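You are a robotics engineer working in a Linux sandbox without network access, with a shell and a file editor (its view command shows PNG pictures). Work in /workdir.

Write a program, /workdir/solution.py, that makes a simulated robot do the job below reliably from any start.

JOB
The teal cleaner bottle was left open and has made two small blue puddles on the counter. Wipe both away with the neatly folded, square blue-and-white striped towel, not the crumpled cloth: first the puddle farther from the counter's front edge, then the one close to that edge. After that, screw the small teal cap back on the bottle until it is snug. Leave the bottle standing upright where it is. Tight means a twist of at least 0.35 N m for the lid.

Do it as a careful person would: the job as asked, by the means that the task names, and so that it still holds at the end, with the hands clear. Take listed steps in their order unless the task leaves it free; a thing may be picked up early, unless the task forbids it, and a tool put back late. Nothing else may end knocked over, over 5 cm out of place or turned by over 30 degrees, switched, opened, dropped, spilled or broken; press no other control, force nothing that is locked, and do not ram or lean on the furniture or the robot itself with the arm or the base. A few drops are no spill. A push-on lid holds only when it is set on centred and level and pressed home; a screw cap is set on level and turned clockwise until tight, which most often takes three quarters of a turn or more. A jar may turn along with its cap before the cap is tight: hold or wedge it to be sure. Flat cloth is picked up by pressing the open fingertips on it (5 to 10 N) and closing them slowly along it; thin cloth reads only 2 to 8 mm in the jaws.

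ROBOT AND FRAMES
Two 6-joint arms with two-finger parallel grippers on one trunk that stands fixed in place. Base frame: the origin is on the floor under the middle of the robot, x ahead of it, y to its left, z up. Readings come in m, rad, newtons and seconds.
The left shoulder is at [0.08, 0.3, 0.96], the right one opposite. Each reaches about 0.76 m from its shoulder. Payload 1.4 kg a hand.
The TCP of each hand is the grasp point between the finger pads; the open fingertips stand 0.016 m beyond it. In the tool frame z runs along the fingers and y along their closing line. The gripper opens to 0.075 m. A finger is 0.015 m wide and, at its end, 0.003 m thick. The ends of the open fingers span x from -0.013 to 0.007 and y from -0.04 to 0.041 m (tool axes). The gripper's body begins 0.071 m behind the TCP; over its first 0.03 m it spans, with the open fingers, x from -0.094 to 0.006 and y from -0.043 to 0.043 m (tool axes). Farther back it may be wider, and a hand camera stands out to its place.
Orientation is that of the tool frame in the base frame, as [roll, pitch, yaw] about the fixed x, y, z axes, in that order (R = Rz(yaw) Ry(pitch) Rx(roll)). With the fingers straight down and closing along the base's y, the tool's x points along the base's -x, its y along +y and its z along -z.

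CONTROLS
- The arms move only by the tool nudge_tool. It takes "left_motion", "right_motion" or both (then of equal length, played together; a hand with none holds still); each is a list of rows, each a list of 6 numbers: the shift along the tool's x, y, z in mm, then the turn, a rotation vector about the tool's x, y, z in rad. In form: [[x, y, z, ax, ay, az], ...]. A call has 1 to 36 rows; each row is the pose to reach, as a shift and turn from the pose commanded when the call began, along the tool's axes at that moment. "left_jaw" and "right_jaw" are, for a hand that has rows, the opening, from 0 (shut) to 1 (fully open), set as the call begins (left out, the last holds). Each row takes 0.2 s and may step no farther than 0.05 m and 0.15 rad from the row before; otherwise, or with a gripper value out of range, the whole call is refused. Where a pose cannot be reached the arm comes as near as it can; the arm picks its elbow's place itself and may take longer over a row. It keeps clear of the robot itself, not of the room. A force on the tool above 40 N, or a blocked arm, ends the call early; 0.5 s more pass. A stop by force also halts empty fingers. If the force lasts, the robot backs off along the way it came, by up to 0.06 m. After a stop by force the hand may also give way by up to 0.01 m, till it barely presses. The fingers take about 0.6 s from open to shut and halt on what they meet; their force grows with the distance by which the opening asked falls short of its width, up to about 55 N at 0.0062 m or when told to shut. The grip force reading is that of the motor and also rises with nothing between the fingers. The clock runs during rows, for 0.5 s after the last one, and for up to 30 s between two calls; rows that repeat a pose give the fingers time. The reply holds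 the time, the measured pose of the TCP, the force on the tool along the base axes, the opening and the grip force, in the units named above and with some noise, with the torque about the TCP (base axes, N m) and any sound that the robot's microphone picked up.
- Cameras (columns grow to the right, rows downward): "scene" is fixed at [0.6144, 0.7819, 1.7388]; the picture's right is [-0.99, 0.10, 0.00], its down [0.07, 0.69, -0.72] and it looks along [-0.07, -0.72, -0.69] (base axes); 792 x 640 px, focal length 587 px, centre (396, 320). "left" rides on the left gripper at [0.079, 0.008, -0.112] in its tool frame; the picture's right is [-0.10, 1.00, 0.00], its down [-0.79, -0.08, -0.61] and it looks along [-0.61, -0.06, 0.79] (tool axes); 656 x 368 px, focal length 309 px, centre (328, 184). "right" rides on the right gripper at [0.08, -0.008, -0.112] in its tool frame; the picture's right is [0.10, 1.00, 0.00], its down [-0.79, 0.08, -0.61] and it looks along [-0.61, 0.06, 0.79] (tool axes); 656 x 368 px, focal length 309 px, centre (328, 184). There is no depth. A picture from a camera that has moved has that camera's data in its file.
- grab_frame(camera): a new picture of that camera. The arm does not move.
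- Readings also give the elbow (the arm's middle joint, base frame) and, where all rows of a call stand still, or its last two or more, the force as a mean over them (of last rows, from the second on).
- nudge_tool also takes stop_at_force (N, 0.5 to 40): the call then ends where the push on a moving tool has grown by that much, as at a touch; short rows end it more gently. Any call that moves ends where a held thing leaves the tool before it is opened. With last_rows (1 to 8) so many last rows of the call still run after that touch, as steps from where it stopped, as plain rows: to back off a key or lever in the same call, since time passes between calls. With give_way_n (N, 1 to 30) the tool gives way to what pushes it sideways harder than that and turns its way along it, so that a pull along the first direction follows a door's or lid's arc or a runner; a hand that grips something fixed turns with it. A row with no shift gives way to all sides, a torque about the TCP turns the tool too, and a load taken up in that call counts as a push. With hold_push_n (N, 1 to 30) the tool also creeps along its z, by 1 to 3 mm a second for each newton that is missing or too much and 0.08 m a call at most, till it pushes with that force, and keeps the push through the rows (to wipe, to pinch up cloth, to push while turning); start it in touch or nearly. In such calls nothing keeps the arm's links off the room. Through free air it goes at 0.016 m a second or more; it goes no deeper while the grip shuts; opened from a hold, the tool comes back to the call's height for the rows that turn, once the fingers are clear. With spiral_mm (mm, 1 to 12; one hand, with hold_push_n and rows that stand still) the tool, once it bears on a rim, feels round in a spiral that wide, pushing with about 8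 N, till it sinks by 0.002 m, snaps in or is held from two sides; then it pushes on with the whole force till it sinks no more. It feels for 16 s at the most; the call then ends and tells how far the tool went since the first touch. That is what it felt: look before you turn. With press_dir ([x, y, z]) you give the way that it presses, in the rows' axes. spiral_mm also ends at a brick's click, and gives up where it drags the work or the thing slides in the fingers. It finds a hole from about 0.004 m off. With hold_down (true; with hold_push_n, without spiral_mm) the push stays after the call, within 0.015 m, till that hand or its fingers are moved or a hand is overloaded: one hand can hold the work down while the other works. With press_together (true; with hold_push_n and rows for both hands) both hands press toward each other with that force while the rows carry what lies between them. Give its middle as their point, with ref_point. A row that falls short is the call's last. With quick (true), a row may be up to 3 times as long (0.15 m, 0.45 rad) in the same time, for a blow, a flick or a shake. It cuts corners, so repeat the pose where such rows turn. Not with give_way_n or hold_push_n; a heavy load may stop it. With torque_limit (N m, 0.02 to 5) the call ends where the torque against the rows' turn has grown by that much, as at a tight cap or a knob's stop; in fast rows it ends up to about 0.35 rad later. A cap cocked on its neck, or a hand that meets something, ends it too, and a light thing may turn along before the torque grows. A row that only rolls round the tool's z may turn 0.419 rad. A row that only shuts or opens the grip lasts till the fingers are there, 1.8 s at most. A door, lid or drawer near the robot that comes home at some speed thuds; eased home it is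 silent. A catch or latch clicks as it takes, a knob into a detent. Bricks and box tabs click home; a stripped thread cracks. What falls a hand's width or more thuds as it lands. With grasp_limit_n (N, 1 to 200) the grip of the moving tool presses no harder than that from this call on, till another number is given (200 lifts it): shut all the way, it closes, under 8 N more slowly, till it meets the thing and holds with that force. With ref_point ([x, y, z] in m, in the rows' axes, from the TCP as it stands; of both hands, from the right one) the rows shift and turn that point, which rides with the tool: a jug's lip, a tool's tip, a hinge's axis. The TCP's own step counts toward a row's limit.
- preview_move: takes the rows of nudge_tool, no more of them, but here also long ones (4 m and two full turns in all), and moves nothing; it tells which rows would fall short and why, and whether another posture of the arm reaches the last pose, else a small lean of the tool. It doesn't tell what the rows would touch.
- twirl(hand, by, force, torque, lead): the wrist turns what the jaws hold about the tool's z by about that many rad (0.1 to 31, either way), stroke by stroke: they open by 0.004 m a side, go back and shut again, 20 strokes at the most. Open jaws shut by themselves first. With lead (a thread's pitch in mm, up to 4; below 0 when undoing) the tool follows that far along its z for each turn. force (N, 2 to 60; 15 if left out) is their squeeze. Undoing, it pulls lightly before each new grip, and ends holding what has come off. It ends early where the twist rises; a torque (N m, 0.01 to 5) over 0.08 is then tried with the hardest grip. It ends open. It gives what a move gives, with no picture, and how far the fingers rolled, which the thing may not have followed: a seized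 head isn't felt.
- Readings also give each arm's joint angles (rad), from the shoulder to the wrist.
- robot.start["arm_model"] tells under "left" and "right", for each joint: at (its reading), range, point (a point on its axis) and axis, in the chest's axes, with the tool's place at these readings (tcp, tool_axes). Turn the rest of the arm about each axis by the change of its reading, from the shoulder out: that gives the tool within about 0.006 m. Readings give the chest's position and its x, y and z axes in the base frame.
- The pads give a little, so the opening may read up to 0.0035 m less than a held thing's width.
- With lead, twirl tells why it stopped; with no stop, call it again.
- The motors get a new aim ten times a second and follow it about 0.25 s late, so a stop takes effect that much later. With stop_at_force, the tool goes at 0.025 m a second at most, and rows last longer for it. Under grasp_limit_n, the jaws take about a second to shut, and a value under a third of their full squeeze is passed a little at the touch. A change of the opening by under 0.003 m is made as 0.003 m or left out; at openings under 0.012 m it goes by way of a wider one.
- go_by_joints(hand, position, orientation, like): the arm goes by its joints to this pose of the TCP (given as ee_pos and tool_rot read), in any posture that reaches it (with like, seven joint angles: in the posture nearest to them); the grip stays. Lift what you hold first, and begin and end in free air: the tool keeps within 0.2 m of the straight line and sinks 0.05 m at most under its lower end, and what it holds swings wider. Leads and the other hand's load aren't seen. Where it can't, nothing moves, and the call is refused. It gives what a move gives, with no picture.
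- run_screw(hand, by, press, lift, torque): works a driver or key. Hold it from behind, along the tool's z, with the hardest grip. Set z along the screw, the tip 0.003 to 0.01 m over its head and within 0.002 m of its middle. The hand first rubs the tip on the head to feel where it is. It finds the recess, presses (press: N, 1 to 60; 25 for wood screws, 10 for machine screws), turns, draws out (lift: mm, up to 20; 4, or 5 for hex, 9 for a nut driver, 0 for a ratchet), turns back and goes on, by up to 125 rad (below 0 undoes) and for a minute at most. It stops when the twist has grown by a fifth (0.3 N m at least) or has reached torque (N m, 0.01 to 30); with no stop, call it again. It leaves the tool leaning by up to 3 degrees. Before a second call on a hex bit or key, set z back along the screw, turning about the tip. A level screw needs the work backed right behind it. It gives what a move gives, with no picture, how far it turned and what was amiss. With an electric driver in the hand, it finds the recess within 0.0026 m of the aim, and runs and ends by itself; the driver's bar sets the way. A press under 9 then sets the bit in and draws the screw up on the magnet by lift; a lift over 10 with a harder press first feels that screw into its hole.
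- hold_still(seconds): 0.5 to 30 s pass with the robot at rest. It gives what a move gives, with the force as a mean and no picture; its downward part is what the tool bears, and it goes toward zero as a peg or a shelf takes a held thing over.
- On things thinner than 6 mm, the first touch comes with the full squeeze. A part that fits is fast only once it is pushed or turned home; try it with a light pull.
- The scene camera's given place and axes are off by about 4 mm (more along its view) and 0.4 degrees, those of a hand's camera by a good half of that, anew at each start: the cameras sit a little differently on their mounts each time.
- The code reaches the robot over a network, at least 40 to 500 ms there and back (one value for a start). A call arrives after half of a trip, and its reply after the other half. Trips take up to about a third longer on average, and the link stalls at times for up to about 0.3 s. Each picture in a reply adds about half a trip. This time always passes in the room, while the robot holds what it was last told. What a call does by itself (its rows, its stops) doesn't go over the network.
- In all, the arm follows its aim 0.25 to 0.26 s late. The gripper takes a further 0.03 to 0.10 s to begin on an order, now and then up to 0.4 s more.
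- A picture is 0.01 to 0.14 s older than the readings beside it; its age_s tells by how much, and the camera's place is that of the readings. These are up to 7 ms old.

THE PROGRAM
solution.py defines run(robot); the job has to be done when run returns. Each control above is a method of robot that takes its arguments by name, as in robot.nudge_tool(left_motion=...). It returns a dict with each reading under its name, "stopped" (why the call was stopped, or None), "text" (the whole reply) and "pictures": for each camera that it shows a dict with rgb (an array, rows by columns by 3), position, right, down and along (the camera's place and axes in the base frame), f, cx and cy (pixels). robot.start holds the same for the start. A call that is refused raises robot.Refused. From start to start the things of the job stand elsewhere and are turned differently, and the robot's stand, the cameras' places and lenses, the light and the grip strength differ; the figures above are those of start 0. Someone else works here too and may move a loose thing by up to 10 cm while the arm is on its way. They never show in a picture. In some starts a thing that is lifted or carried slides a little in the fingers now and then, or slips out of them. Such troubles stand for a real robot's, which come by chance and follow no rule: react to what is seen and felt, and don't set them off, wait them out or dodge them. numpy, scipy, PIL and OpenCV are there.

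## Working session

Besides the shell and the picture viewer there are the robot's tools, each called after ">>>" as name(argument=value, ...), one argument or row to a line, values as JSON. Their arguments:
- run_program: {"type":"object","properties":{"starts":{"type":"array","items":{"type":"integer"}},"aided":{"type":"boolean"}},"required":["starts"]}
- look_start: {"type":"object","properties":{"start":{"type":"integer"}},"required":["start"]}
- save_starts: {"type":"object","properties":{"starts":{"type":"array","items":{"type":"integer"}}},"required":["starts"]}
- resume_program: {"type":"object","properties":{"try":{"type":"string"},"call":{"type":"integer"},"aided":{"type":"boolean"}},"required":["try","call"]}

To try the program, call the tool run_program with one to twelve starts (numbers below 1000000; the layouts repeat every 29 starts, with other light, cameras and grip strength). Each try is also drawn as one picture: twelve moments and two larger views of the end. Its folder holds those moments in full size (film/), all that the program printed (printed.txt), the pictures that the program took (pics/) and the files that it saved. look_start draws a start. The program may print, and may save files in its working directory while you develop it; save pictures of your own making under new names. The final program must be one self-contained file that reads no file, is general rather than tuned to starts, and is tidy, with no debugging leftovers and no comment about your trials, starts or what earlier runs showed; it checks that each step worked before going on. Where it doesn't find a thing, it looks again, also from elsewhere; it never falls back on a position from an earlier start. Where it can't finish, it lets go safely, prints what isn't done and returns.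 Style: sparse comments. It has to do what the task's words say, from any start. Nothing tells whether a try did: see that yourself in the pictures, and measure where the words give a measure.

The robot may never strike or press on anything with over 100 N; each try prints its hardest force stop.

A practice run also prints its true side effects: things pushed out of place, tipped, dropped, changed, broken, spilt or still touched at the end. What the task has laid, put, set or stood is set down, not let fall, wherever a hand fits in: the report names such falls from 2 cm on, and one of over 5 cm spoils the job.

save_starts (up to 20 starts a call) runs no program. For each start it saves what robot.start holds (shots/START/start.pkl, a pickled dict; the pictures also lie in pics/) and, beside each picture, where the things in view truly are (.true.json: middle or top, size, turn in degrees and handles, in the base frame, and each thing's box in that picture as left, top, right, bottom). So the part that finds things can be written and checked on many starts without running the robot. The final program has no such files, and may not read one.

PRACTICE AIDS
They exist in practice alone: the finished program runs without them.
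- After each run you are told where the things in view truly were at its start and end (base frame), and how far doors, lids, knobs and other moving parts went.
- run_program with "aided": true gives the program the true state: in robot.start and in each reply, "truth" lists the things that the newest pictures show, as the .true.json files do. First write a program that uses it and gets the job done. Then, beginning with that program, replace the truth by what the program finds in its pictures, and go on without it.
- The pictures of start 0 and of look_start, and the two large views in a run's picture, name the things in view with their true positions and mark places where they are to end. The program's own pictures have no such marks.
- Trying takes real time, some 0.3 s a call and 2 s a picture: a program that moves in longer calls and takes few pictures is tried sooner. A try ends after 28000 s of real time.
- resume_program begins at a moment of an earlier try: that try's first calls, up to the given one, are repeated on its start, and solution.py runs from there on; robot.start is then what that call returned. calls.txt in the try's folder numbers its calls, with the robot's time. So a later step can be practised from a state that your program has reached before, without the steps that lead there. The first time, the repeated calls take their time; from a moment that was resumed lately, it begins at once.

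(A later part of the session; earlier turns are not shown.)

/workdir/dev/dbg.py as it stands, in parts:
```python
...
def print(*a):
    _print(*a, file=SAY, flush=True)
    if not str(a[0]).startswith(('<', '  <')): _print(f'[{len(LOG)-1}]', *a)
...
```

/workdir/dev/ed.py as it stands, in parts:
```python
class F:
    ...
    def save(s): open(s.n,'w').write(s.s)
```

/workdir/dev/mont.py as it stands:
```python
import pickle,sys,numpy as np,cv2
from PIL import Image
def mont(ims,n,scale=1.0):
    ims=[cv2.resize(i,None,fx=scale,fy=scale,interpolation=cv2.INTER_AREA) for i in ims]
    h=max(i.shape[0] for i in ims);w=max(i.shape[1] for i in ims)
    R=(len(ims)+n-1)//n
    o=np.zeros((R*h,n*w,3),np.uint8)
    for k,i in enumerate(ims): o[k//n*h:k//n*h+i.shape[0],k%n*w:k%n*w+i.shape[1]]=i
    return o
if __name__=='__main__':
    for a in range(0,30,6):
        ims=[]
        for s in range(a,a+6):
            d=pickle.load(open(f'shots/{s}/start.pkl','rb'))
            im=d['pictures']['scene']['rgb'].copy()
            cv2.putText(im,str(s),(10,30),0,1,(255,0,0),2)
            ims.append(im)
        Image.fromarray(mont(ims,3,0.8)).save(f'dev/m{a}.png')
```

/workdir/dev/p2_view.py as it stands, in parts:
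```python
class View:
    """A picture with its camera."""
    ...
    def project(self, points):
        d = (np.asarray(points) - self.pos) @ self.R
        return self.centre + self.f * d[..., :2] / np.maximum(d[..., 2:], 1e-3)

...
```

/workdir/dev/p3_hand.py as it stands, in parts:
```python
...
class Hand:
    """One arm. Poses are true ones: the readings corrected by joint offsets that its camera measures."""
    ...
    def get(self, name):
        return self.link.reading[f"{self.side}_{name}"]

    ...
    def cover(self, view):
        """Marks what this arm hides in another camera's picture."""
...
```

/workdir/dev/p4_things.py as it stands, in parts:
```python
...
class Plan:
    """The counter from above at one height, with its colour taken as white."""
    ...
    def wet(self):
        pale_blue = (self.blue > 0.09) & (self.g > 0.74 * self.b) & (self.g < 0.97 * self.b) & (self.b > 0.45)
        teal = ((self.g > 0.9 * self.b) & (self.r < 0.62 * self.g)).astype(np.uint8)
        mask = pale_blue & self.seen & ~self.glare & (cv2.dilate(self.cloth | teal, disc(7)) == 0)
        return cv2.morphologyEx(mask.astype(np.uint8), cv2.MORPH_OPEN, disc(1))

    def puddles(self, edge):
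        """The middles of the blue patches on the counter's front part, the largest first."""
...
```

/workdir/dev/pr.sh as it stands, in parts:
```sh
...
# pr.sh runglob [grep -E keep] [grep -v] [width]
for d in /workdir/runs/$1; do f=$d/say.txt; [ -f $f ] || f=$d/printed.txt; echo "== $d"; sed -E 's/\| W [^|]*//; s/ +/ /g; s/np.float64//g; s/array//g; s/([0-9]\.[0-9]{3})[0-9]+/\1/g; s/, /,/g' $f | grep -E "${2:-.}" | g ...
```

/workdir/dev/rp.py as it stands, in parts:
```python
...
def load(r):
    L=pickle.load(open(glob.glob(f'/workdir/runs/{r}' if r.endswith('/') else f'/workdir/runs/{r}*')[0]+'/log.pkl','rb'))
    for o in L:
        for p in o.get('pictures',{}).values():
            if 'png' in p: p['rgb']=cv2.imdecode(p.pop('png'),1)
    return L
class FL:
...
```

```bash
cd /workdir/dev; sed -E 's/\| B.*//; s/ +/ /g; s/np.float64//g; s/array//g; s/([0-9]\.[0-9]{3})[0-9]+/\1/g' ../runs/030_start2902/say.txt | head -32 | cut -c1-160; cat > t22.py <<'EOF'
from rp import *
import sys
L=load('030_start2902');ims=[]
for i in [k for k,o in enumerate(L) if 'scene' in o.get('pictures',{})][:3]:
    v=View(L[i]['pictures']['scene']);link=FL(L[0]);H=[Hand(link,s) for s in('left','right')]
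    link.reading=[o for o in L[:i+1] if 'left_ee_pos' in o][-1]
    for h in H: h.cover(v)
    P=Plan(v);im=cv2.remap(v.rgb,v.project(P.points).astype(np.float32),None,cv2.INTER_LINEAR)
    o=im.copy();o[~P.seen]//=2;o[P.glare]=(255,255,0);o[P.cloth>0]=(0,255,0);o[P.wet()>0]=(255,0,0)
    ims.append(np.vstack([im[::-1,::-1][20:280,:450],o[::-1,::-1][20:280,:450]]));print(i,P.puddles(.457))
Image.fromarray(np.hstack(ims)).save('v.png')
EOF
python3 t22.py
```

```text
<7> puddles [([0.650, 0.133 ]), ([0.541, 0.639])] | W [0.68, 0.3] -90.0 
<11> towel (([0.672, 0.3 ]), (0.052)) [ 0.084 0.019 0.019 0.749 1.456 -0.757 ] | W [0.68, 0.3] -90.0 
<11> hold 0.01 50 | W [0.68, 0.3] -90.0 
<13> at hover (([0.668, 0.306]), (0.052)) | W [0.68, 0.3] -90.0 
<15> pressed [-1.164 0.688 -0.117] [0.214 0.304 0.058] | W [0.681, 0.3] -90.0 
<28> towel (([0.682, 0.29 ]), (-0.052)) [ 0.084 0.019 0.019 0.749 1.456 -0.757 ] | W [0.69, 0.283] -94.0 
<28> wet 0.0 | W [0.69, 0.283] -94.0 
<28> hold 0.01 50 | W [0.69, 0.283] -94.0 
<30> at hover (([0.678, 0.284]), (-0.104)) | W [0.69, 0.283] -94.0 
<32> pressed [ 0.209 -2.758 0.105] [-0.136 -0.258 -0.103] | W [0.689, 0.283] -94.0 
<53> towel (([0.692, 0.302]), (0.261)) [ 0.084 0.019 0.019 0.749 1.456 -0.757 ] | W [0.702, 0.295] -75.0 
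<54> wet 19.36 | W [0.702, 0.295] -75.0 
<54> hold 0.03 49 | W [0.702, 0.295] -75.0 
<56> at hover (([0.688, 0.298]), (-0.052)) | W [0.702, 0.295] -75.0 
<58> pressed [-1.177 -1.136 -0.073 ] [-0.263 0.150 -0.064] | W [0.702, 0.295] -75.0 
<79> towel (([0.676, 0.302]), (0.314)) [ 0.084 0.019 0.019 0.749 1.456 -0.757 ] | W [0.686, 0.295] -72.0 
<80> wet 15.279 | W [0.686, 0.295] -72.0 
<80> hold 0.01 50 | W [0.686, 0.295] -72.0 
<82> at hover (([0.672, 0.302]), (0.314)) | W [0.686, 0.295] -72.0 
<84> pressed [-0.385 -1.882 0.415] [-0.187 -0.076 -0.055 ] | W [0.689, 0.295] -71.0 
<105> towel (([0.692, 0.276]), (0.575)) [ 0.084 0.019 0.019 0.749 1.456 -0.757 ] | W [0.701, 0.272] -56.0 
<106> wet 16.48 | W [0.701, 0.272] -56.0 
<106> hold 0.04 48 | W [0.701, 0.272] -56.0 
<108> at hover (([0.688, 0.276]), (0.575)) | W [0.701, 0.272] -56.0 
<110> pressed [ 0.395 -1.561 -0.090] [-0.231 -0.235 0.260] | W [0.701, 0.271] -56.0 
<131> towel (([0.67 , 0.286]), (0.157)) [ 0.084 0.019 0.019 0.749 1.456 -0.757 ] | W [0.677, 0.291] -81.0 
<132> wet 11.4 | W [0.677, 0.291] -81.0 
<132> hold 0.01 50 | W [0.677, 0.291] -81.0 
<134> at hover (([0.666, 0.292]), (0.209)) | W [0.677, 0.291] -81.0 
<136> pressed [-0.746 -2.086 -0.134] [-0.208 0.164 -0.063] | W [0.677, 0.291] -81.0 
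<157> towel (([0.674, 0.314]), (-0.052)) [ 0.084 0.019 0.019 0.749 1.456 -0.757 ] | W [0.682, 0.307] -92.0 
<158> wet 14.559 | W [0.682, 0.307] -92.0 
0 [array([0.6508, 0.1329]), array([0.519, 0.233])]
5 [array([0.5411, 0.6395]), array([0.6508, 0.1329]), array([0.519, 0.233])]
6 [array([0.5405, 0.6397]), array([0.6508, 0.133 ]), array([0.519 , 0.2329])]
```

View /workdir/dev/v.png

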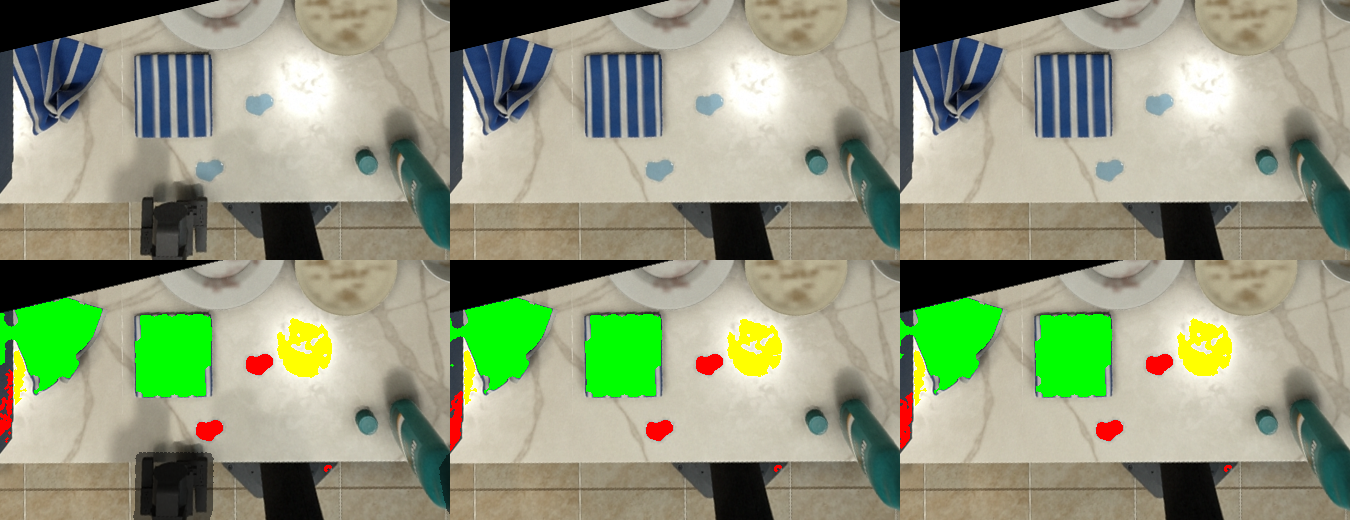

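>>> save_starts(
  starts=[100,101,102,103,104,105,106,107,108,109,110,111,112,113,114,115,116,117,118,119],
)

```text
shots/100: start.pkl, pics/000_scene.true.json, pics/000_right.true.json, pics/000_left.true.json
shots/101: start.pkl, pics/000_scene.true.json, pics/000_right.true.json, pics/000_left.true.json
shots/102: start.pkl, pics/000_scene.true.json, pics/000_right.true.json, pics/000_left.true.json
shots/103: start.pkl, pics/000_scene.true.json, pics/000_right.true.json, pics/000_left.true.json
shots/104: start.pkl, pics/000_scene.true.json, pics/000_right.true.json, pics/000_left.true.json
shots/105: start.pkl, pics/000_scene.true.json, pics/000_right.true.json, pics/000_left.true.json
shots/106: start.pkl, pics/000_scene.true.json, pics/000_right.true.json, pics/000_left.true.json
shots/107: start.pkl, pics/000_scene.true.json, pics/000_right.true.json, pics/000_left.true.json
shots/108: start.pkl, pics/000_scene.true.json, pics/000_right.true.json, pics/000_left.true.json
shots/109: start.pkl, pics/000_scene.true.json, pics/000_right.true.json, pics/000_left.true.json
shots/110: start.pkl, pics/000_scene.true.json, pics/000_right.true.json, pics/000_left.true.json
shots/111: start.pkl, pics/000_scene.true.json, pics/000_right.true.json, pics/000_left.true.json
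shots/112: start.pkl, pics/000_scene.true.json, pics/000_right.true.json, pics/000_left.true.json
shots/113: start.pkl, pics/000_scene.true.json, pics/000_right.true.json, pics/000_left.true.json
shots/114: start.pkl, pics/000_scene.true.json, pics/000_right.true.json, pics/000_left.true.json
shots/115: start.pkl, pics/000_scene.true.json, pics/000_right.true.json, pics/000_left.true.json
shots/116: start.pkl, pics/000_scene.true.json, pics/000_right.true.json, pics/000_left.true.json
shots/117: start.pkl, pics/000_scene.true.json, pics/000_right.true.json, pics/000_left.true.json
shots/118: start.pkl, pics/000_scene.true.json, pics/000_right.true.json, pics/000_left.true.json
shots/119: start.pkl, pics/000_scene.true.json, pics/000_right.true.json, pics/000_left.true.json
```

>>> save_starts(
  starts=[120,121,122,123,124,125,126,127,128,129,130,131,132,133,134,135,136,137,138,139],
)

```text
shots/120: start.pkl, pics/000_scene.true.json, pics/000_right.true.json, pics/000_left.true.json
shots/121: start.pkl, pics/000_scene.true.json, pics/000_right.true.json, pics/000_left.true.json
shots/122: start.pkl, pics/000_scene.true.json, pics/000_right.true.json, pics/000_left.true.json
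shots/123: start.pkl, pics/000_scene.true.json, pics/000_right.true.json, pics/000_left.true.json
shots/124: start.pkl, pics/000_scene.true.json, pics/000_right.true.json, pics/000_left.true.json
shots/125: start.pkl, pics/000_scene.true.json, pics/000_right.true.json, pics/000_left.true.json
shots/126: start.pkl, pics/000_scene.true.json, pics/000_right.true.json, pics/000_left.true.json
shots/127: start.pkl, pics/000_scene.true.json, pics/000_right.true.json, pics/000_left.true.json
shots/128: start.pkl, pics/000_scene.true.json, pics/000_right.true.json, pics/000_left.true.json
shots/129: start.pkl, pics/000_scene.true.json, pics/000_right.true.json, pics/000_left.true.json
shots/130: start.pkl, pics/000_scene.true.json, pics/000_right.true.json, pics/000_left.true.json
shots/131: start.pkl, pics/000_scene.true.json, pics/000_right.true.json, pics/000_left.true.json
shots/132: start.pkl, pics/000_scene.true.json, pics/000_right.true.json, pics/000_left.true.json
shots/133: start.pkl, pics/000_scene.true.json, pics/000_right.true.json, pics/000_left.true.json
shots/134: start.pkl, pics/000_scene.true.json, pics/000_right.true.json, pics/000_left.true.json
shots/135: start.pkl, pics/000_scene.true.json, pics/000_right.true.json, pics/000_left.true.json
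shots/136: start.pkl, pics/000_scene.true.json, pics/000_right.true.json, pics/000_left.true.json
shots/137: start.pkl, pics/000_scene.true.json, pics/000_right.true.json, pics/000_left.true.json
shots/138: start.pkl, pics/000_scene.true.json, pics/000_right.true.json, pics/000_left.true.json
shots/139: start.pkl, pics/000_scene.true.json, pics/000_right.true.json, pics/000_left.true.json
```

>>> save_starts(
  starts=[140,141,142,143,144,145,146,147,148,149,150,151,152,153,154,155,156,157,158,159],
)

```text
shots/140: start.pkl, pics/000_scene.true.json, pics/000_right.true.json, pics/000_left.true.json
shots/141: start.pkl, pics/000_scene.true.json, pics/000_right.true.json, pics/000_left.true.json
shots/142: start.pkl, pics/000_scene.true.json, pics/000_right.true.json, pics/000_left.true.json
shots/143: start.pkl, pics/000_scene.true.json, pics/000_right.true.json, pics/000_left.true.json
shots/144: start.pkl, pics/000_scene.true.json, pics/000_right.true.json, pics/000_left.true.json
shots/145: start.pkl, pics/000_scene.true.json, pics/000_right.true.json, pics/000_left.true.json
shots/146: start.pkl, pics/000_scene.true.json, pics/000_right.true.json, pics/000_left.true.json
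shots/147: start.pkl, pics/000_scene.true.json, pics/000_right.true.json, pics/000_left.true.json
shots/148: start.pkl, pics/000_scene.true.json, pics/000_right.true.json, pics/000_left.true.json
shots/149: start.pkl, pics/000_scene.true.json, pics/000_right.true.json, pics/000_left.true.json
shots/150: start.pkl, pics/000_scene.true.json, pics/000_right.true.json, pics/000_left.true.json
shots/151: start.pkl, pics/000_scene.true.json, pics/000_right.true.json, pics/000_left.true.json
shots/152: start.pkl, pics/000_scene.true.json, pics/000_right.true.json, pics/000_left.true.json
shots/153: start.pkl, pics/000_scene.true.json, pics/000_right.true.json, pics/000_left.true.json
shots/154: start.pkl, pics/000_scene.true.json, pics/000_right.true.json, pics/000_left.true.json
shots/155: start.pkl, pics/000_scene.true.json, pics/000_right.true.json, pics/000_left.true.json
shots/156: start.pkl, pics/000_scene.true.json, pics/000_right.true.json, pics/000_left.true.json
shots/157: start.pkl, pics/000_scene.true.json, pics/000_right.true.json, pics/000_left.true.json
shots/158: start.pkl, pics/000_scene.true.json, pics/000_right.true.json, pics/000_left.true.json
shots/159: start.pkl, pics/000_scene.true.json, pics/000_right.true.json, pics/000_left.true.json
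```

>>> save_starts(
  starts=[160,161,162,163,164,165,166,167,168,169,170,171,172,173,174,175,176,177,178,179],
)

```text
shots/160: start.pkl, pics/000_scene.true.json, pics/000_right.true.json, pics/000_left.true.json
shots/161: start.pkl, pics/000_scene.true.json, pics/000_right.true.json, pics/000_left.true.json
shots/162: start.pkl, pics/000_scene.true.json, pics/000_right.true.json, pics/000_left.true.json
shots/163: start.pkl, pics/000_scene.true.json, pics/000_right.true.json, pics/000_left.true.json
shots/164: start.pkl, pics/000_scene.true.json, pics/000_right.true.json, pics/000_left.true.json
shots/165: start.pkl, pics/000_scene.true.json, pics/000_right.true.json, pics/000_left.true.json
shots/166: start.pkl, pics/000_scene.true.json, pics/000_right.true.json, pics/000_left.true.json
shots/167: start.pkl, pics/000_scene.true.json, pics/000_right.true.json, pics/000_left.true.json
shots/168: start.pkl, pics/000_scene.true.json, pics/000_right.true.json, pics/000_left.true.json
shots/169: start.pkl, pics/000_scene.true.json, pics/000_right.true.json, pics/000_left.true.json
shots/170: start.pkl, pics/000_scene.true.json, pics/000_right.true.json, pics/000_left.true.json
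shots/171: start.pkl, pics/000_scene.true.json, pics/000_right.true.json, pics/000_left.true.json
shots/172: start.pkl, pics/000_scene.true.json, pics/000_right.true.json, pics/000_left.true.json
shots/173: start.pkl, pics/000_scene.true.json, pics/000_right.true.json, pics/000_left.true.json
shots/174: start.pkl, pics/000_scene.true.json, pics/000_right.true.json, pics/000_left.true.json
shots/175: start.pkl, pics/000_scene.true.json, pics/000_right.true.json, pics/000_left.true.json
shots/176: start.pkl, pics/000_scene.true.json, pics/000_right.true.json, pics/000_left.true.json
shots/177: start.pkl, pics/000_scene.true.json, pics/000_right.true.json, pics/000_left.true.json
shots/178: start.pkl, pics/000_scene.true.json, pics/000_right.true.json, pics/000_left.true.json
shots/179: start.pkl, pics/000_scene.true.json, pics/000_right.true.json, pics/000_left.true.json
```

>>> save_starts(
  starts=[180,181,182,183,184,185,186,187,188,189,190,191,192,193,194,195,196,197,198,199],
)

```text
shots/180: start.pkl, pics/000_scene.true.json, pics/000_right.true.json, pics/000_left.true.json
shots/181: start.pkl, pics/000_scene.true.json, pics/000_right.true.json, pics/000_left.true.json
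shots/182: start.pkl, pics/000_scene.true.json, pics/000_right.true.json, pics/000_left.true.json
shots/183: start.pkl, pics/000_scene.true.json, pics/000_right.true.json, pics/000_left.true.json
shots/184: start.pkl, pics/000_scene.true.json, pics/000_right.true.json, pics/000_left.true.json
shots/185: start.pkl, pics/000_scene.true.json, pics/000_right.true.json, pics/000_left.true.json
shots/186: start.pkl, pics/000_scene.true.json, pics/000_right.true.json, pics/000_left.true.json
shots/187: start.pkl, pics/000_scene.true.json, pics/000_right.true.json, pics/000_left.true.json
shots/188: start.pkl, pics/000_scene.true.json, pics/000_right.true.json, pics/000_left.true.json
shots/189: start.pkl, pics/000_scene.true.json, pics/000_right.true.json, pics/000_left.true.json
shots/190: start.pkl, pics/000_scene.true.json, pics/000_right.true.json, pics/000_left.true.json
shots/191: start.pkl, pics/000_scene.true.json, pics/000_right.true.json, pics/000_left.true.json
shots/192: start.pkl, pics/000_scene.true.json, pics/000_right.true.json, pics/000_left.true.json
shots/193: start.pkl, pics/000_scene.true.json, pics/000_right.true.json, pics/000_left.true.json
shots/194: start.pkl, pics/000_scene.true.json, pics/000_right.true.json, pics/000_left.true.json
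shots/195: start.pkl, pics/000_scene.true.json, pics/000_right.true.json, pics/000_left.true.json
shots/196: start.pkl, pics/000_scene.true.json, pics/000_right.true.json, pics/000_left.true.json
shots/197: start.pkl, pics/000_scene.true.json, pics/000_right.true.json, pics/000_left.true.json
shots/198: start.pkl, pics/000_scene.true.json, pics/000_right.true.json, pics/000_left.true.json
shots/199: start.pkl, pics/000_scene.true.json, pics/000_right.true.json, pics/000_left.true.json
```

>>> save_starts(
  starts=[200,201,202,203,204,205,206,207,208,209,210,211,212,213,214,215,216,217,218,219],
)

```text
shots/200: start.pkl, pics/000_scene.true.json, pics/000_right.true.json, pics/000_left.true.json
shots/201: start.pkl, pics/000_scene.true.json, pics/000_right.true.json, pics/000_left.true.json
shots/202: start.pkl, pics/000_scene.true.json, pics/000_right.true.json, pics/000_left.true.json
shots/203: start.pkl, pics/000_scene.true.json, pics/000_right.true.json, pics/000_left.true.json
shots/204: start.pkl, pics/000_scene.true.json, pics/000_right.true.json, pics/000_left.true.json
shots/205: start.pkl, pics/000_scene.true.json, pics/000_right.true.json, pics/000_left.true.json
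shots/206: start.pkl, pics/000_scene.true.json, pics/000_right.true.json, pics/000_left.true.json
shots/207: start.pkl, pics/000_scene.true.json, pics/000_right.true.json, pics/000_left.true.json
shots/208: start.pkl, pics/000_scene.true.json, pics/000_right.true.json, pics/000_left.true.json
shots/209: start.pkl, pics/000_scene.true.json, pics/000_right.true.json, pics/000_left.true.json
shots/210: start.pkl, pics/000_scene.true.json, pics/000_right.true.json, pics/000_left.true.json
shots/211: start.pkl, pics/000_scene.true.json, pics/000_right.true.json, pics/000_left.true.json
shots/212: start.pkl, pics/000_scene.true.json, pics/000_right.true.json, pics/000_left.true.json
shots/213: start.pkl, pics/000_scene.true.json, pics/000_right.true.json, pics/000_left.true.json
shots/214: start.pkl, pics/000_scene.true.json, pics/000_right.true.json, pics/000_left.true.json
shots/215: start.pkl, pics/000_scene.true.json, pics/000_right.true.json, pics/000_left.true.json
shots/216: start.pkl, pics/000_scene.true.json, pics/000_right.true.json, pics/000_left.true.json
shots/217: start.pkl, pics/000_scene.true.json, pics/000_right.true.json, pics/000_left.true.json
shots/218: start.pkl, pics/000_scene.true.json, pics/000_right.true.json, pics/000_left.true.json
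shots/219: start.pkl, pics/000_scene.true.json, pics/000_right.true.json, pics/000_left.true.json
```

>>> save_starts(
  starts=[220,221,222,223,224,225,226,227,228,229,230,231,232,233,234,235,236,237,238,239],
)

```text
shots/220: start.pkl, pics/000_scene.true.json, pics/000_right.true.json, pics/000_left.true.json
shots/221: start.pkl, pics/000_scene.true.json, pics/000_right.true.json, pics/000_left.true.json
shots/222: start.pkl, pics/000_scene.true.json, pics/000_right.true.json, pics/000_left.true.json
shots/223: start.pkl, pics/000_scene.true.json, pics/000_right.true.json, pics/000_left.true.json
shots/224: start.pkl, pics/000_scene.true.json, pics/000_right.true.json, pics/000_left.true.json
shots/225: start.pkl, pics/000_scene.true.json, pics/000_right.true.json, pics/000_left.true.json
shots/226: start.pkl, pics/000_scene.true.json, pics/000_right.true.json, pics/000_left.true.json
shots/227: start.pkl, pics/000_scene.true.json, pics/000_right.true.json, pics/000_left.true.json
shots/228: start.pkl, pics/000_scene.true.json, pics/000_right.true.json, pics/000_left.true.json
shots/229: start.pkl, pics/000_scene.true.json, pics/000_right.true.json, pics/000_left.true.json
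shots/230: start.pkl, pics/000_scene.true.json, pics/000_right.true.json, pics/000_left.true.json
shots/231: start.pkl, pics/000_scene.true.json, pics/000_right.true.json, pics/000_left.true.json
shots/232: start.pkl, pics/000_scene.true.json, pics/000_right.true.json, pics/000_left.true.json
shots/233: start.pkl, pics/000_scene.true.json, pics/000_right.true.json, pics/000_left.true.json
shots/234: start.pkl, pics/000_scene.true.json, pics/000_right.true.json, pics/000_left.true.json
shots/235: start.pkl, pics/000_scene.true.json, pics/000_right.true.json, pics/000_left.true.json
shots/236: start.pkl, pics/000_scene.true.json, pics/000_right.true.json, pics/000_left.true.json
shots/237: start.pkl, pics/000_scene.true.json, pics/000_right.true.json, pics/000_left.true.json
shots/238: start.pkl, pics/000_scene.true.json, pics/000_right.true.json, pics/000_left.true.json
shots/239: start.pkl, pics/000_scene.true.json, pics/000_right.true.json, pics/000_left.true.json
```

>>> save_starts(
  starts=[240,241,242,243,244,245,246,247,248,249,250,251,252,253,254,255,256,257,258,259],
)

```text
shots/240: start.pkl, pics/000_scene.true.json, pics/000_right.true.json, pics/000_left.true.json
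shots/241: start.pkl, pics/000_scene.true.json, pics/000_right.true.json, pics/000_left.true.json
shots/242: start.pkl, pics/000_scene.true.json, pics/000_right.true.json, pics/000_left.true.json
shots/243: start.pkl, pics/000_scene.true.json, pics/000_right.true.json, pics/000_left.true.json
shots/244: start.pkl, pics/000_scene.true.json, pics/000_right.true.json, pics/000_left.true.json
shots/245: start.pkl, pics/000_scene.true.json, pics/000_right.true.json, pics/000_left.true.json
shots/246: start.pkl, pics/000_scene.true.json, pics/000_right.true.json, pics/000_left.true.json
shots/247: start.pkl, pics/000_scene.true.json, pics/000_right.true.json, pics/000_left.true.json
shots/248: start.pkl, pics/000_scene.true.json, pics/000_right.true.json, pics/000_left.true.json
shots/249: start.pkl, pics/000_scene.true.json, pics/000_right.true.json, pics/000_left.true.json
shots/250: start.pkl, pics/000_scene.true.json, pics/000_right.true.json, pics/000_left.true.json
shots/251: start.pkl, pics/000_scene.true.json, pics/000_right.true.json, pics/000_left.true.json
shots/252: start.pkl, pics/000_scene.true.json, pics/000_right.true.json, pics/000_left.true.json
shots/253: start.pkl, pics/000_scene.true.json, pics/000_right.true.json, pics/000_left.true.json
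shots/254: start.pkl, pics/000_scene.true.json, pics/000_right.true.json, pics/000_left.true.json
shots/255: start.pkl, pics/000_scene.true.json, pics/000_right.true.json, pics/000_left.true.json
shots/256: start.pkl, pics/000_scene.true.json, pics/000_right.true.json, pics/000_left.true.json
shots/257: start.pkl, pics/000_scene.true.json, pics/000_right.true.json, pics/000_left.true.json
shots/258: start.pkl, pics/000_scene.true.json, pics/000_right.true.json, pics/000_left.true.json
shots/259: start.pkl, pics/000_scene.true.json, pics/000_right.true.json, pics/000_left.true.json
```

>>> save_starts(
  starts=[260,261,262,263,264,265,266,267,268,269,270,271,272,273,274,275,276,277,278,279],
)

```text
shots/260: start.pkl, pics/000_scene.true.json, pics/000_right.true.json, pics/000_left.true.json
shots/261: start.pkl, pics/000_scene.true.json, pics/000_right.true.json, pics/000_left.true.json
shots/262: start.pkl, pics/000_scene.true.json, pics/000_right.true.json, pics/000_left.true.json
shots/263: start.pkl, pics/000_scene.true.json, pics/000_right.true.json, pics/000_left.true.json
shots/264: start.pkl, pics/000_scene.true.json, pics/000_right.true.json, pics/000_left.true.json
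shots/265: start.pkl, pics/000_scene.true.json, pics/000_right.true.json, pics/000_left.true.json
shots/266: start.pkl, pics/000_scene.true.json, pics/000_right.true.json, pics/000_left.true.json
shots/267: start.pkl, pics/000_scene.true.json, pics/000_right.true.json, pics/000_left.true.json
shots/268: start.pkl, pics/000_scene.true.json, pics/000_right.true.json, pics/000_left.true.json
shots/269: start.pkl, pics/000_scene.true.json, pics/000_right.true.json, pics/000_left.true.json
shots/270: start.pkl, pics/000_scene.true.json, pics/000_right.true.json, pics/000_left.true.json
shots/271: start.pkl, pics/000_scene.true.json, pics/000_right.true.json, pics/000_left.true.json
shots/272: start.pkl, pics/000_scene.true.json, pics/000_right.true.json, pics/000_left.true.json
shots/273: start.pkl, pics/000_scene.true.json, pics/000_right.true.json, pics/000_left.true.json
shots/274: start.pkl, pics/000_scene.true.json, pics/000_right.true.json, pics/000_left.true.json
shots/275: start.pkl, pics/000_scene.true.json, pics/000_right.true.json, pics/000_left.true.json
shots/276: start.pkl, pics/000_scene.true.json, pics/000_right.true.json, pics/000_left.true.json
shots/277: start.pkl, pics/000_scene.true.json, pics/000_right.true.json, pics/000_left.true.json
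shots/278: start.pkl, pics/000_scene.true.json, pics/000_right.true.json, pics/000_left.true.json
shots/279: start.pkl, pics/000_scene.true.json, pics/000_right.true.json, pics/000_left.true.json
```

>>> save_starts(
  starts=[280,281,282,283,284,285,286,287,288,289,290,291,292,293,294,295,296,297,298,299],
)

```text
shots/280: start.pkl, pics/000_scene.true.json, pics/000_right.true.json, pics/000_left.true.json
shots/281: start.pkl, pics/000_scene.true.json, pics/000_right.true.json, pics/000_left.true.json
shots/282: start.pkl, pics/000_scene.true.json, pics/000_right.true.json, pics/000_left.true.json
shots/283: start.pkl, pics/000_scene.true.json, pics/000_right.true.json, pics/000_left.true.json
shots/284: start.pkl, pics/000_scene.true.json, pics/000_right.true.json, pics/000_left.true.json
shots/285: start.pkl, pics/000_scene.true.json, pics/000_right.true.json, pics/000_left.true.json
shots/286: start.pkl, pics/000_scene.true.json, pics/000_right.true.json, pics/000_left.true.json
shots/287: start.pkl, pics/000_scene.true.json, pics/000_right.true.json, pics/000_left.true.json
shots/288: start.pkl, pics/000_scene.true.json, pics/000_right.true.json, pics/000_left.true.json
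shots/289: start.pkl, pics/000_scene.true.json, pics/000_right.true.json, pics/000_left.true.json
shots/290: start.pkl, pics/000_scene.true.json, pics/000_right.true.json, pics/000_left.true.json
shots/291: start.pkl, pics/000_scene.true.json, pics/000_right.true.json, pics/000_left.true.json
shots/292: start.pkl, pics/000_scene.true.json, pics/000_right.true.json, pics/000_left.true.json
shots/293: start.pkl, pics/000_scene.true.json, pics/000_right.true.json, pics/000_left.true.json
shots/294: start.pkl, pics/000_scene.true.json, pics/000_right.true.json, pics/000_left.true.json
shots/295: start.pkl, pics/000_scene.true.json, pics/000_right.true.json, pics/000_left.true.json
shots/296: start.pkl, pics/000_scene.true.json, pics/000_right.true.json, pics/000_left.true.json
shots/297: start.pkl, pics/000_scene.true.json, pics/000_right.true.json, pics/000_left.true.json
shots/298: start.pkl, pics/000_scene.true.json, pics/000_right.true.json, pics/000_left.true.json
shots/299: start.pkl, pics/000_scene.true.json, pics/000_right.true.json, pics/000_left.true.json
```

```bash
cd /workdir/dev; ls; cat p4_things.py; cat t15.py; cat t22.py
```

```text
bfit.py
blk.py
bottle.npy
bottles.pkl
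chk.py
dbg.py
e1.py
e10.py
e2.py
e3.py
e4.py
e5.py
e6.py
e7.py
e8.py
e9.py
ed.py
fin.py
final_028.py
ident.py
kin.py
lag.py
lib0.py
m0.png
m12.png
m18.png
m24.png
m6.png
mk.sh
model5.py
mont.py
noskip.py
p1_base.py
p2_view.py
p3_hand.py
p4_things.py
p5_job.py
p6_021.txt
p6_cap.py
p6_old.txt
p7_run.py
pm.py
pr.sh
r2.py
r3.py
reach.py
rp.py
sights.pkl
skip.py
t1.py
t10.py
t11.py
t12.py
t13.py
t14.py
t15.py
t16.py
t17.py
t18.py
t19.py
t2.py
t20.py
t21.py
t21a.py
t21c.py
t22.py
t3.py
t4.py
t5.py
t6.py
t7.py
t8.py
t9.py
v.png
v1.png
vp.py
vp2.py


def bottle_mesh():
    z = np.unique(np.r_[BOTTLE_PROFILE[:, 0], np.arange(0.014, NECK_TOP, 0.008)].round(4))
    a, b, n = (np.interp(z, BOTTLE_PROFILE[:, 0], column)[:, None] for column in BOTTLE_PROFILE.T[1:])
    angle = np.linspace(0, 2 * np.pi, 48, endpoint=False)
    r = (np.abs(np.cos(angle)) ** n + np.abs(np.sin(angle)) ** n) ** (-1 / n)
    mesh = np.stack([a * r * np.cos(angle), b * r * np.sin(angle), z[:, None] + 0 * r], -1)
    mesh = np.concatenate([mesh[:1] * [0.95, 0.95, 1], mesh, mesh[-1:] * [0.97, 0.97, 1]])
    return mesh, unit(np.cross(np.roll(mesh, -1, 1) - np.roll(mesh, 1, 1), np.gradient(mesh, axis=0)))


BOTTLE_MESH, BOTTLE_NORMALS = bottle_mesh()


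def bottle_shape(view, near, capped=False):
    """The bottle's outline as a function of foot and yaw, for poses near the given one; labels are left out."""
    facing = np.sum(((view.pos - near[:3]) @ rot(UP * near[3]) - BOTTLE_MESH) * BOTTLE_NORMALS, -1)
    i, j = np.nonzero(facing * np.roll(facing, -1, 1) < 0)
    k, m = np.nonzero(facing[:-1, ::2] * facing[1:, ::2] < 0)
    a, b = (np.r_[i, k], np.r_[j, 2 * m]), (np.r_[i, k + 1], np.r_[(j + 1) % facing.shape[1], 2 * m])
    t = (facing[a] / (facing[a] - facing[b]))[:, None]
    points, normals = (M[a] * (1 - t) + M[b] * t for M in (BOTTLE_MESH, BOTTLE_NORMALS))
    label = (np.abs(points[:, 0]) < 0.04) & (points[:, 2] > 0.012) & (points[:, 2] < 0.115)
    keep = np.flatnonzero(~label & (points[:, 2] < 0.222))
    cells = view.project(near[:3] + points[keep] @ rot(UP * near[3]).T) * norm(view.pos - near[:3]) / view.f // 0.006
    keep = keep[np.unique(cells, axis=0, return_index=True)[1]]  # evenly spread, however steep the view
    top, radius = (SEATED + CAP_H / 2, CAP_R) if capped else (0.0, NECK_R)

    def shape(x):
        R = rot(UP * (x[3] if len(x) > 3 else near[3]))
        at = x[:3] + points[keep] @ R.T
        uv = view.project(at)
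        rim = outline(view, x[:3] + (NECK_TOP + top - 0.01) * UP, UP, radius, 0.01, {"top": 0.9})
        outward = unit(view.project(at + 1e-4 * normals[keep] @ R.T) - uv)
        return np.vstack([uv, rim[0][::2]]), np.vstack([outward, rim[1][::2]])

    return shape


def fit_bottle(view, guess, reach, yaws, capped=False):
    """The bottle's foot and yaw, and the share of its outline that the picture bears out."""
    rough = []
    for yaw in yaws:
        score, foot = search_outline(view, bottle_shape(view, np.r_[guess, yaw], capped), guess, reach)
        rough.append((score, np.r_[foot, yaw]))
    best = (0.0, None)
    for score, x in sorted(rough, key=lambda item: -item[0])[:5]:
        for _ in range(3):
            x, share = fit_outline(view, bottle_shape(view, x, capped), x, np.array([0.03, 0.03, 0.004, 0.3]),
                                   prior=np.r_[x[:2], COUNTER, x[3]])
        if share > best[0] and abs(x[2] - COUNTER) < 0.028:
            best = (share, x)
    return best[::-1]


def teal_patches(view):
    mask = cv2.morphologyEx((view.teal & (view.hidden == 0)).astype(np.uint8), cv2.MORPH_OPEN, np.ones((3, 3)))
    _, _, stats, centres = cv2.connectedComponentsWithStats(mask)
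    return [(stats[k, cv2.CC_STAT_AREA], centres[k]) for k in 1 + np.argsort(-stats[1:, cv2.CC_STAT_AREA])]


def within_reach(p):
    return 0.25 < p[0] < 0.85 and abs(p[1]) < 0.6


def find_bottle(view):
    for area, centre in teal_patches(view)[:3]:
        middle = view.on_level(centre, COUNTER + 0.14)
        if within_reach(middle) and area * (norm(middle - view.pos) / view.f) ** 2 > 0.0025:
            pose, share = fit_bottle(view, middle - 0.14 * UP, 0.07, rad(np.arange(0, 180, 15)))
            if share > 0.35:
                return pose
    return None


def hide_bottle(view, pose):
    mesh = (pose[:3] + BOTTLE_MESH @ rot(UP * pose[3]).T)
    for rings in (mesh[:-7], mesh[-8:]):
        view.hide(rings.reshape(-1, 3), grow=3)


def teal_rise(view, top):
    """How far the teal reaches over the bare neck's top, in a picture taken from the side."""
    toward = unit((view.pos - top) * [1, 1, 0])
    rises, across = np.arange(-0.03, 0.06, 0.001), np.linspace(-0.03, 0.03, 21)
    points = (np.r_[top[:2], COUNTER + NECK_TOP] + CAP_R * toward
              + rises[:, None, None] * UP + across[:, None] * np.cross(UP, toward))
    teal = view.sample(view.tint, view.project(points)) > 0.5
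    return rises[0] + 0.001 * np.sum(teal.sum(1) >= 5)


def find_cap(view):
    """The cap on the counter, or else a teal patch that may be a piece of it."""
    piece = None
    for area, centre in teal_patches(view)[:8]:
        guess = view.on_level(centre, COUNTER + CAP_H / 2)
        if within_reach(guess) and 1e-4 < area * (norm(guess - view.pos) / view.f) ** 2 < 3e-3:
            place = locate(view, cap_shape(view, STANDING_CAP), guess, 0.025)
            if place is not None:
                return view.on_level(view.project(place), guess[2])
            piece = guess if piece is None else piece
    return piece


class Plan:
    """The counter from above at one height, with its colour taken as white."""

    CELL = 0.002
    X, Y = np.arange(0.2, 0.9, CELL), np.arange(-0.55, 0.65, CELL)

    def __init__(self, view, z=COUNTER):
        self.view = view
        self.points = np.stack(np.meshgrid(self.X, self.Y, [z], indexing="ij"), -1)[:, :, 0]
        uv = view.project(self.points).astype(np.float32)
        image = cv2.GaussianBlur(cv2.remap(view.img, uv, None, cv2.INTER_LINEAR), (0, 0), 0.8)
        self.seen = view.inside(uv) & (cv2.remap(view.hidden, uv, None, cv2.INTER_NEAREST) == 0)
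        pixels = image[self.seen & (self.points[..., 0] > 0.5)]
        if len(pixels) < 500:
            pixels = image.reshape(-1, 3)
        low, high = np.percentile(pixels.min(1), [40, 80])
        bright, burnt = image[..., 0] > 232, image.min(2) > 240
        image /= np.median(pixels[(pixels.min(1) >= low) & (pixels.min(1) <= high)], 0) + 1
        self.r, self.g, self.b = image.transpose(2, 0, 1)
        self.blue = (self.b - self.r) / (self.b + self.r + 0.05)
        self.glare = bright & (self.r > 1.05) & (burnt | (self.blue > 0.06))  # a lamp's reflection can pass for blue
        navy = (self.blue > 0.22) & (self.g < 0.78 * self.b) & (self.b > 0.25) & self.seen
        self.cloth = cv2.morphologyEx(navy.astype(np.uint8), cv2.MORPH_CLOSE, disc(5))

    def edge(self):
        """The x of the counter's front edge."""
        pale = cv2.GaussianBlur(np.minimum(self.b, 1) + 2 * np.minimum(self.blue, 0), (0, 0), 1.0)
        seen = self.seen[6:] & self.seen[:-6]
        step = np.clip(pale[6:] - pale[:-6], -0.2, 0.2) * seen
        x = self.X[3:-3]
        score = step.sum(1) / np.maximum(seen.sum(1), 100) * (x < 0.62)
        if score.max() < 0.06:
            return None
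        deepest = x[score > max(0.05, 0.45 * score.max())].max()
        peak = (x > deepest - 0.02) * np.maximum(score, 0) ** 4
        found = peak @ x / peak.sum() - 0.008  # the rounded rim is shaded
        # From the front, it is the lower rim of the slab that stands out.
        return found + max(found - self.view.pos[0], 0) * SLAB / (self.view.pos[2] - COUNTER)

    def towel(self, edge):
        """The middle of the striped square and the heading of its stripes."""
        seen = (self.seen & (self.points[..., 0] > edge)).astype(np.float32)
        evidence = seen * (2.0 * self.cloth - 1).astype(np.float32)
        u, v = np.mgrid[-75:76, -75:76] * self.CELL
        yaws, scores = rad(np.arange(0, 90, 3)), []
        for yaw in yaws:
            reach = np.maximum(np.abs(u * np.cos(yaw) + v * np.sin(yaw)), np.abs(v * np.cos(yaw) - u * np.sin(yaw)))
            inner = (reach < TOWEL_SIDE / 2).astype(np.float32)
            kernel = inner - ((reach > TOWEL_SIDE / 2 + 0.006) & (reach < TOWEL_SIDE / 2 + 0.03))
            match, total, shown = (cv2.filter2D(layer, -1, k, borderType=cv2.BORDER_CONSTANT)
                                   for layer, k in ((evidence, kernel), (seen, np.abs(kernel)), (seen, inner)))
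            scores.append(match / (total + 1000) * (shown > 0.45 * inner.sum()))
        score, best_yaw = np.max(scores, 0), yaws[np.argmax(scores, 0)]
        gx, gy = np.gradient(self.blue)
        while score.max() > 0.55:
            peak = np.unravel_index(score.argmax(), score.shape)
            distance = norm(self.points - self.points[peak], axis=-1)
            stripes = (gy - 1j * gx)[(distance < 0.065) & (cv2.erode(seen, disc(3)) > 0)] ** 2
            # A crumpled cloth has stripes too, but not straight ones.
            if abs(stripes.sum()) > 0.92 * np.abs(stripes).sum():
                along = np.angle(stripes.sum()) / 2
                return self.points[peak][:2], along + wrap(best_yaw[peak] - along, np.pi / 2)
            score[distance < 0.1] = 0
        return None

    def wet(self):
        pale_blue = (self.blue > 0.09) & (self.g > 0.74 * self.b) & (self.g < 0.97 * self.b) & (self.b > 0.45)
        teal = ((self.g > 0.9 * self.b) & (self.r < 0.62 * self.g)).astype(np.uint8)
        mask = pale_blue & self.seen & ~self.glare & (cv2.dilate(self.cloth | teal, disc(7)) == 0)
        return cv2.morphologyEx(mask.astype(np.uint8), cv2.MORPH_OPEN, disc(1))

    def puddles(self, edge):
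        """The middles of the blue patches on the counter's front part, the largest first."""
        mask = cv2.morphologyEx(self.wet(), cv2.MORPH_CLOSE, disc(4))
        mask[(self.X < edge + 0.005) | (self.X > edge + 0.33)] = 0
        _, labels, stats, _ = cv2.connectedComponentsWithStats(mask)
        areas = stats[:, cv2.CC_STAT_AREA] * self.CELL ** 2
        bare = (np.abs(self.blue) < 0.08) & (self.b > 0.45)
        found = []
        for k in np.argsort(-areas):
            if k and 6e-4 < areas[k] < 6e-3:
                patch = (labels == k).astype(np.uint8)
                around = (cv2.dilate(patch, disc(10)) > cv2.dilate(patch, disc(3))) & self.seen
                if bare[around].sum() > 0.8 * around.sum():
                    found.append(self.points[patch > 0].mean(0)[:2])
        return found


from rp import *
from kin import truth,start
import sys
rows=[]
for s in (map(int,sys.argv[1:]) if sys.argv[1:] else range(100)):
    d=start(s);T=truth(s) if 'folded tea towel' in truth(s) else truth(s%29)
    w=np.array(T['folded tea towel']['centre'][:2]);edge=w[0]-0.223
    link=FL(d);v=View(d['pictures']['scene'])
    for side in('left','right'): Hand(link,side).cover(v)
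    b=find_bottle(v)
    if b is not None: hide_bottle(v,b)
    P=Plan(v);e=P.edge()
    true=[w+[-0.02,-0.165],w+[-0.15,-0.065]]
    pud=P.puddles(edge)
    tag=[min(range(2),key=lambda k:norm(p-true[k])) if min(norm(p-t) for t in true)<0.035 else str(p.round(2)) for p in pud]
    near=[norm(P.points[...,:2]-t,axis=-1)<0.05 for t in true]
    vis=[round(float(P.seen[norm(P.points[...,:2]-t,axis=-1)<0.025].mean()),1) for t in true]
    zone=(P.points[...,0]>edge+.01)&(P.points[...,0]<edge+.3)&(P.points[...,1]<w[1]+.05)&(P.points[...,1]>w[1]-.3)
    stray=(P.wet()>0)&zone&~near[0]&~near[1]
    core=[(P.blue>0.12)&(norm(P.points[...,:2]-p,axis=-1)<0.012) for p,t in zip(pud,tag) if t in(0,1)]
    col=[np.round([np.median(c[m]) for c in(P.r,P.g,P.b,P.blue)],2) for m in core if m.any()]
    rows+=col
    bt=T['cleaner bottle'];be=None if b is None else np.r_[(b[:2]-bt['centre'][:2])*1e3,np.degrees(wrap(b[3]-rad(bt['yaw']),np.pi))].round()
    tw=Plan(v,COUNTER+TOWEL_H/2).towel(edge);te=None if tw is None else ((tw[0]-w)*1e3).round()
    cap=find_cap(v);ce=None if cap is None else ((cap[:2]-truth(s%29)['lid']['centre'][:2])*1e3).round()
    bad=any(t not in(0,1) for t in tag) or any(vis[k]>0.7 and k not in tag for k in(0,1)) or stray.sum()>8 or e is None or abs(e-edge)>0.025 or be is None or np.abs(be[:2]).max()>25 or abs(be[2])>8 or (te is not None and np.abs(te).max()>25) or (ce is not None and np.abs(ce).max()>30)
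    if bad: print(s,tag,'vis',vis,'stray',stray.sum(),'edge',None if e is None else round((e-edge)*1e3),'bottle',be,'towel',te,'cap',ce,'sat',int((v.rgb.min(2)>245).sum()))
print(np.percentile(np.array(rows),[0,2,50,98,100],axis=0))
from rp import *
import sys
L=load('030_start2902');ims=[]
for i in [k for k,o in enumerate(L) if 'scene' in o.get('pictures',{})][:3]:
    v=View(L[i]['pictures']['scene']);link=FL(L[0]);H=[Hand(link,s) for s in('left','right')]
    link.reading=[o for o in L[:i+1] if 'left_ee_pos' in o][-1]
    for h in H: h.cover(v)
    P=Plan(v);im=cv2.remap(v.rgb,v.project(P.points).astype(np.float32),None,cv2.INTER_LINEAR)
    o=im.copy();o[~P.seen]//=2;o[P.glare]=(255,255,0);o[P.cloth>0]=(0,255,0);o[P.wet()>0]=(255,0,0)
    ims.append(np.vstack([im[::-1,::-1][20:280,:450],o[::-1,::-1][20:280,:450]]));print(i,P.puddles(.457))
Image.fromarray(np.hstack(ims)).save('v.png')
```

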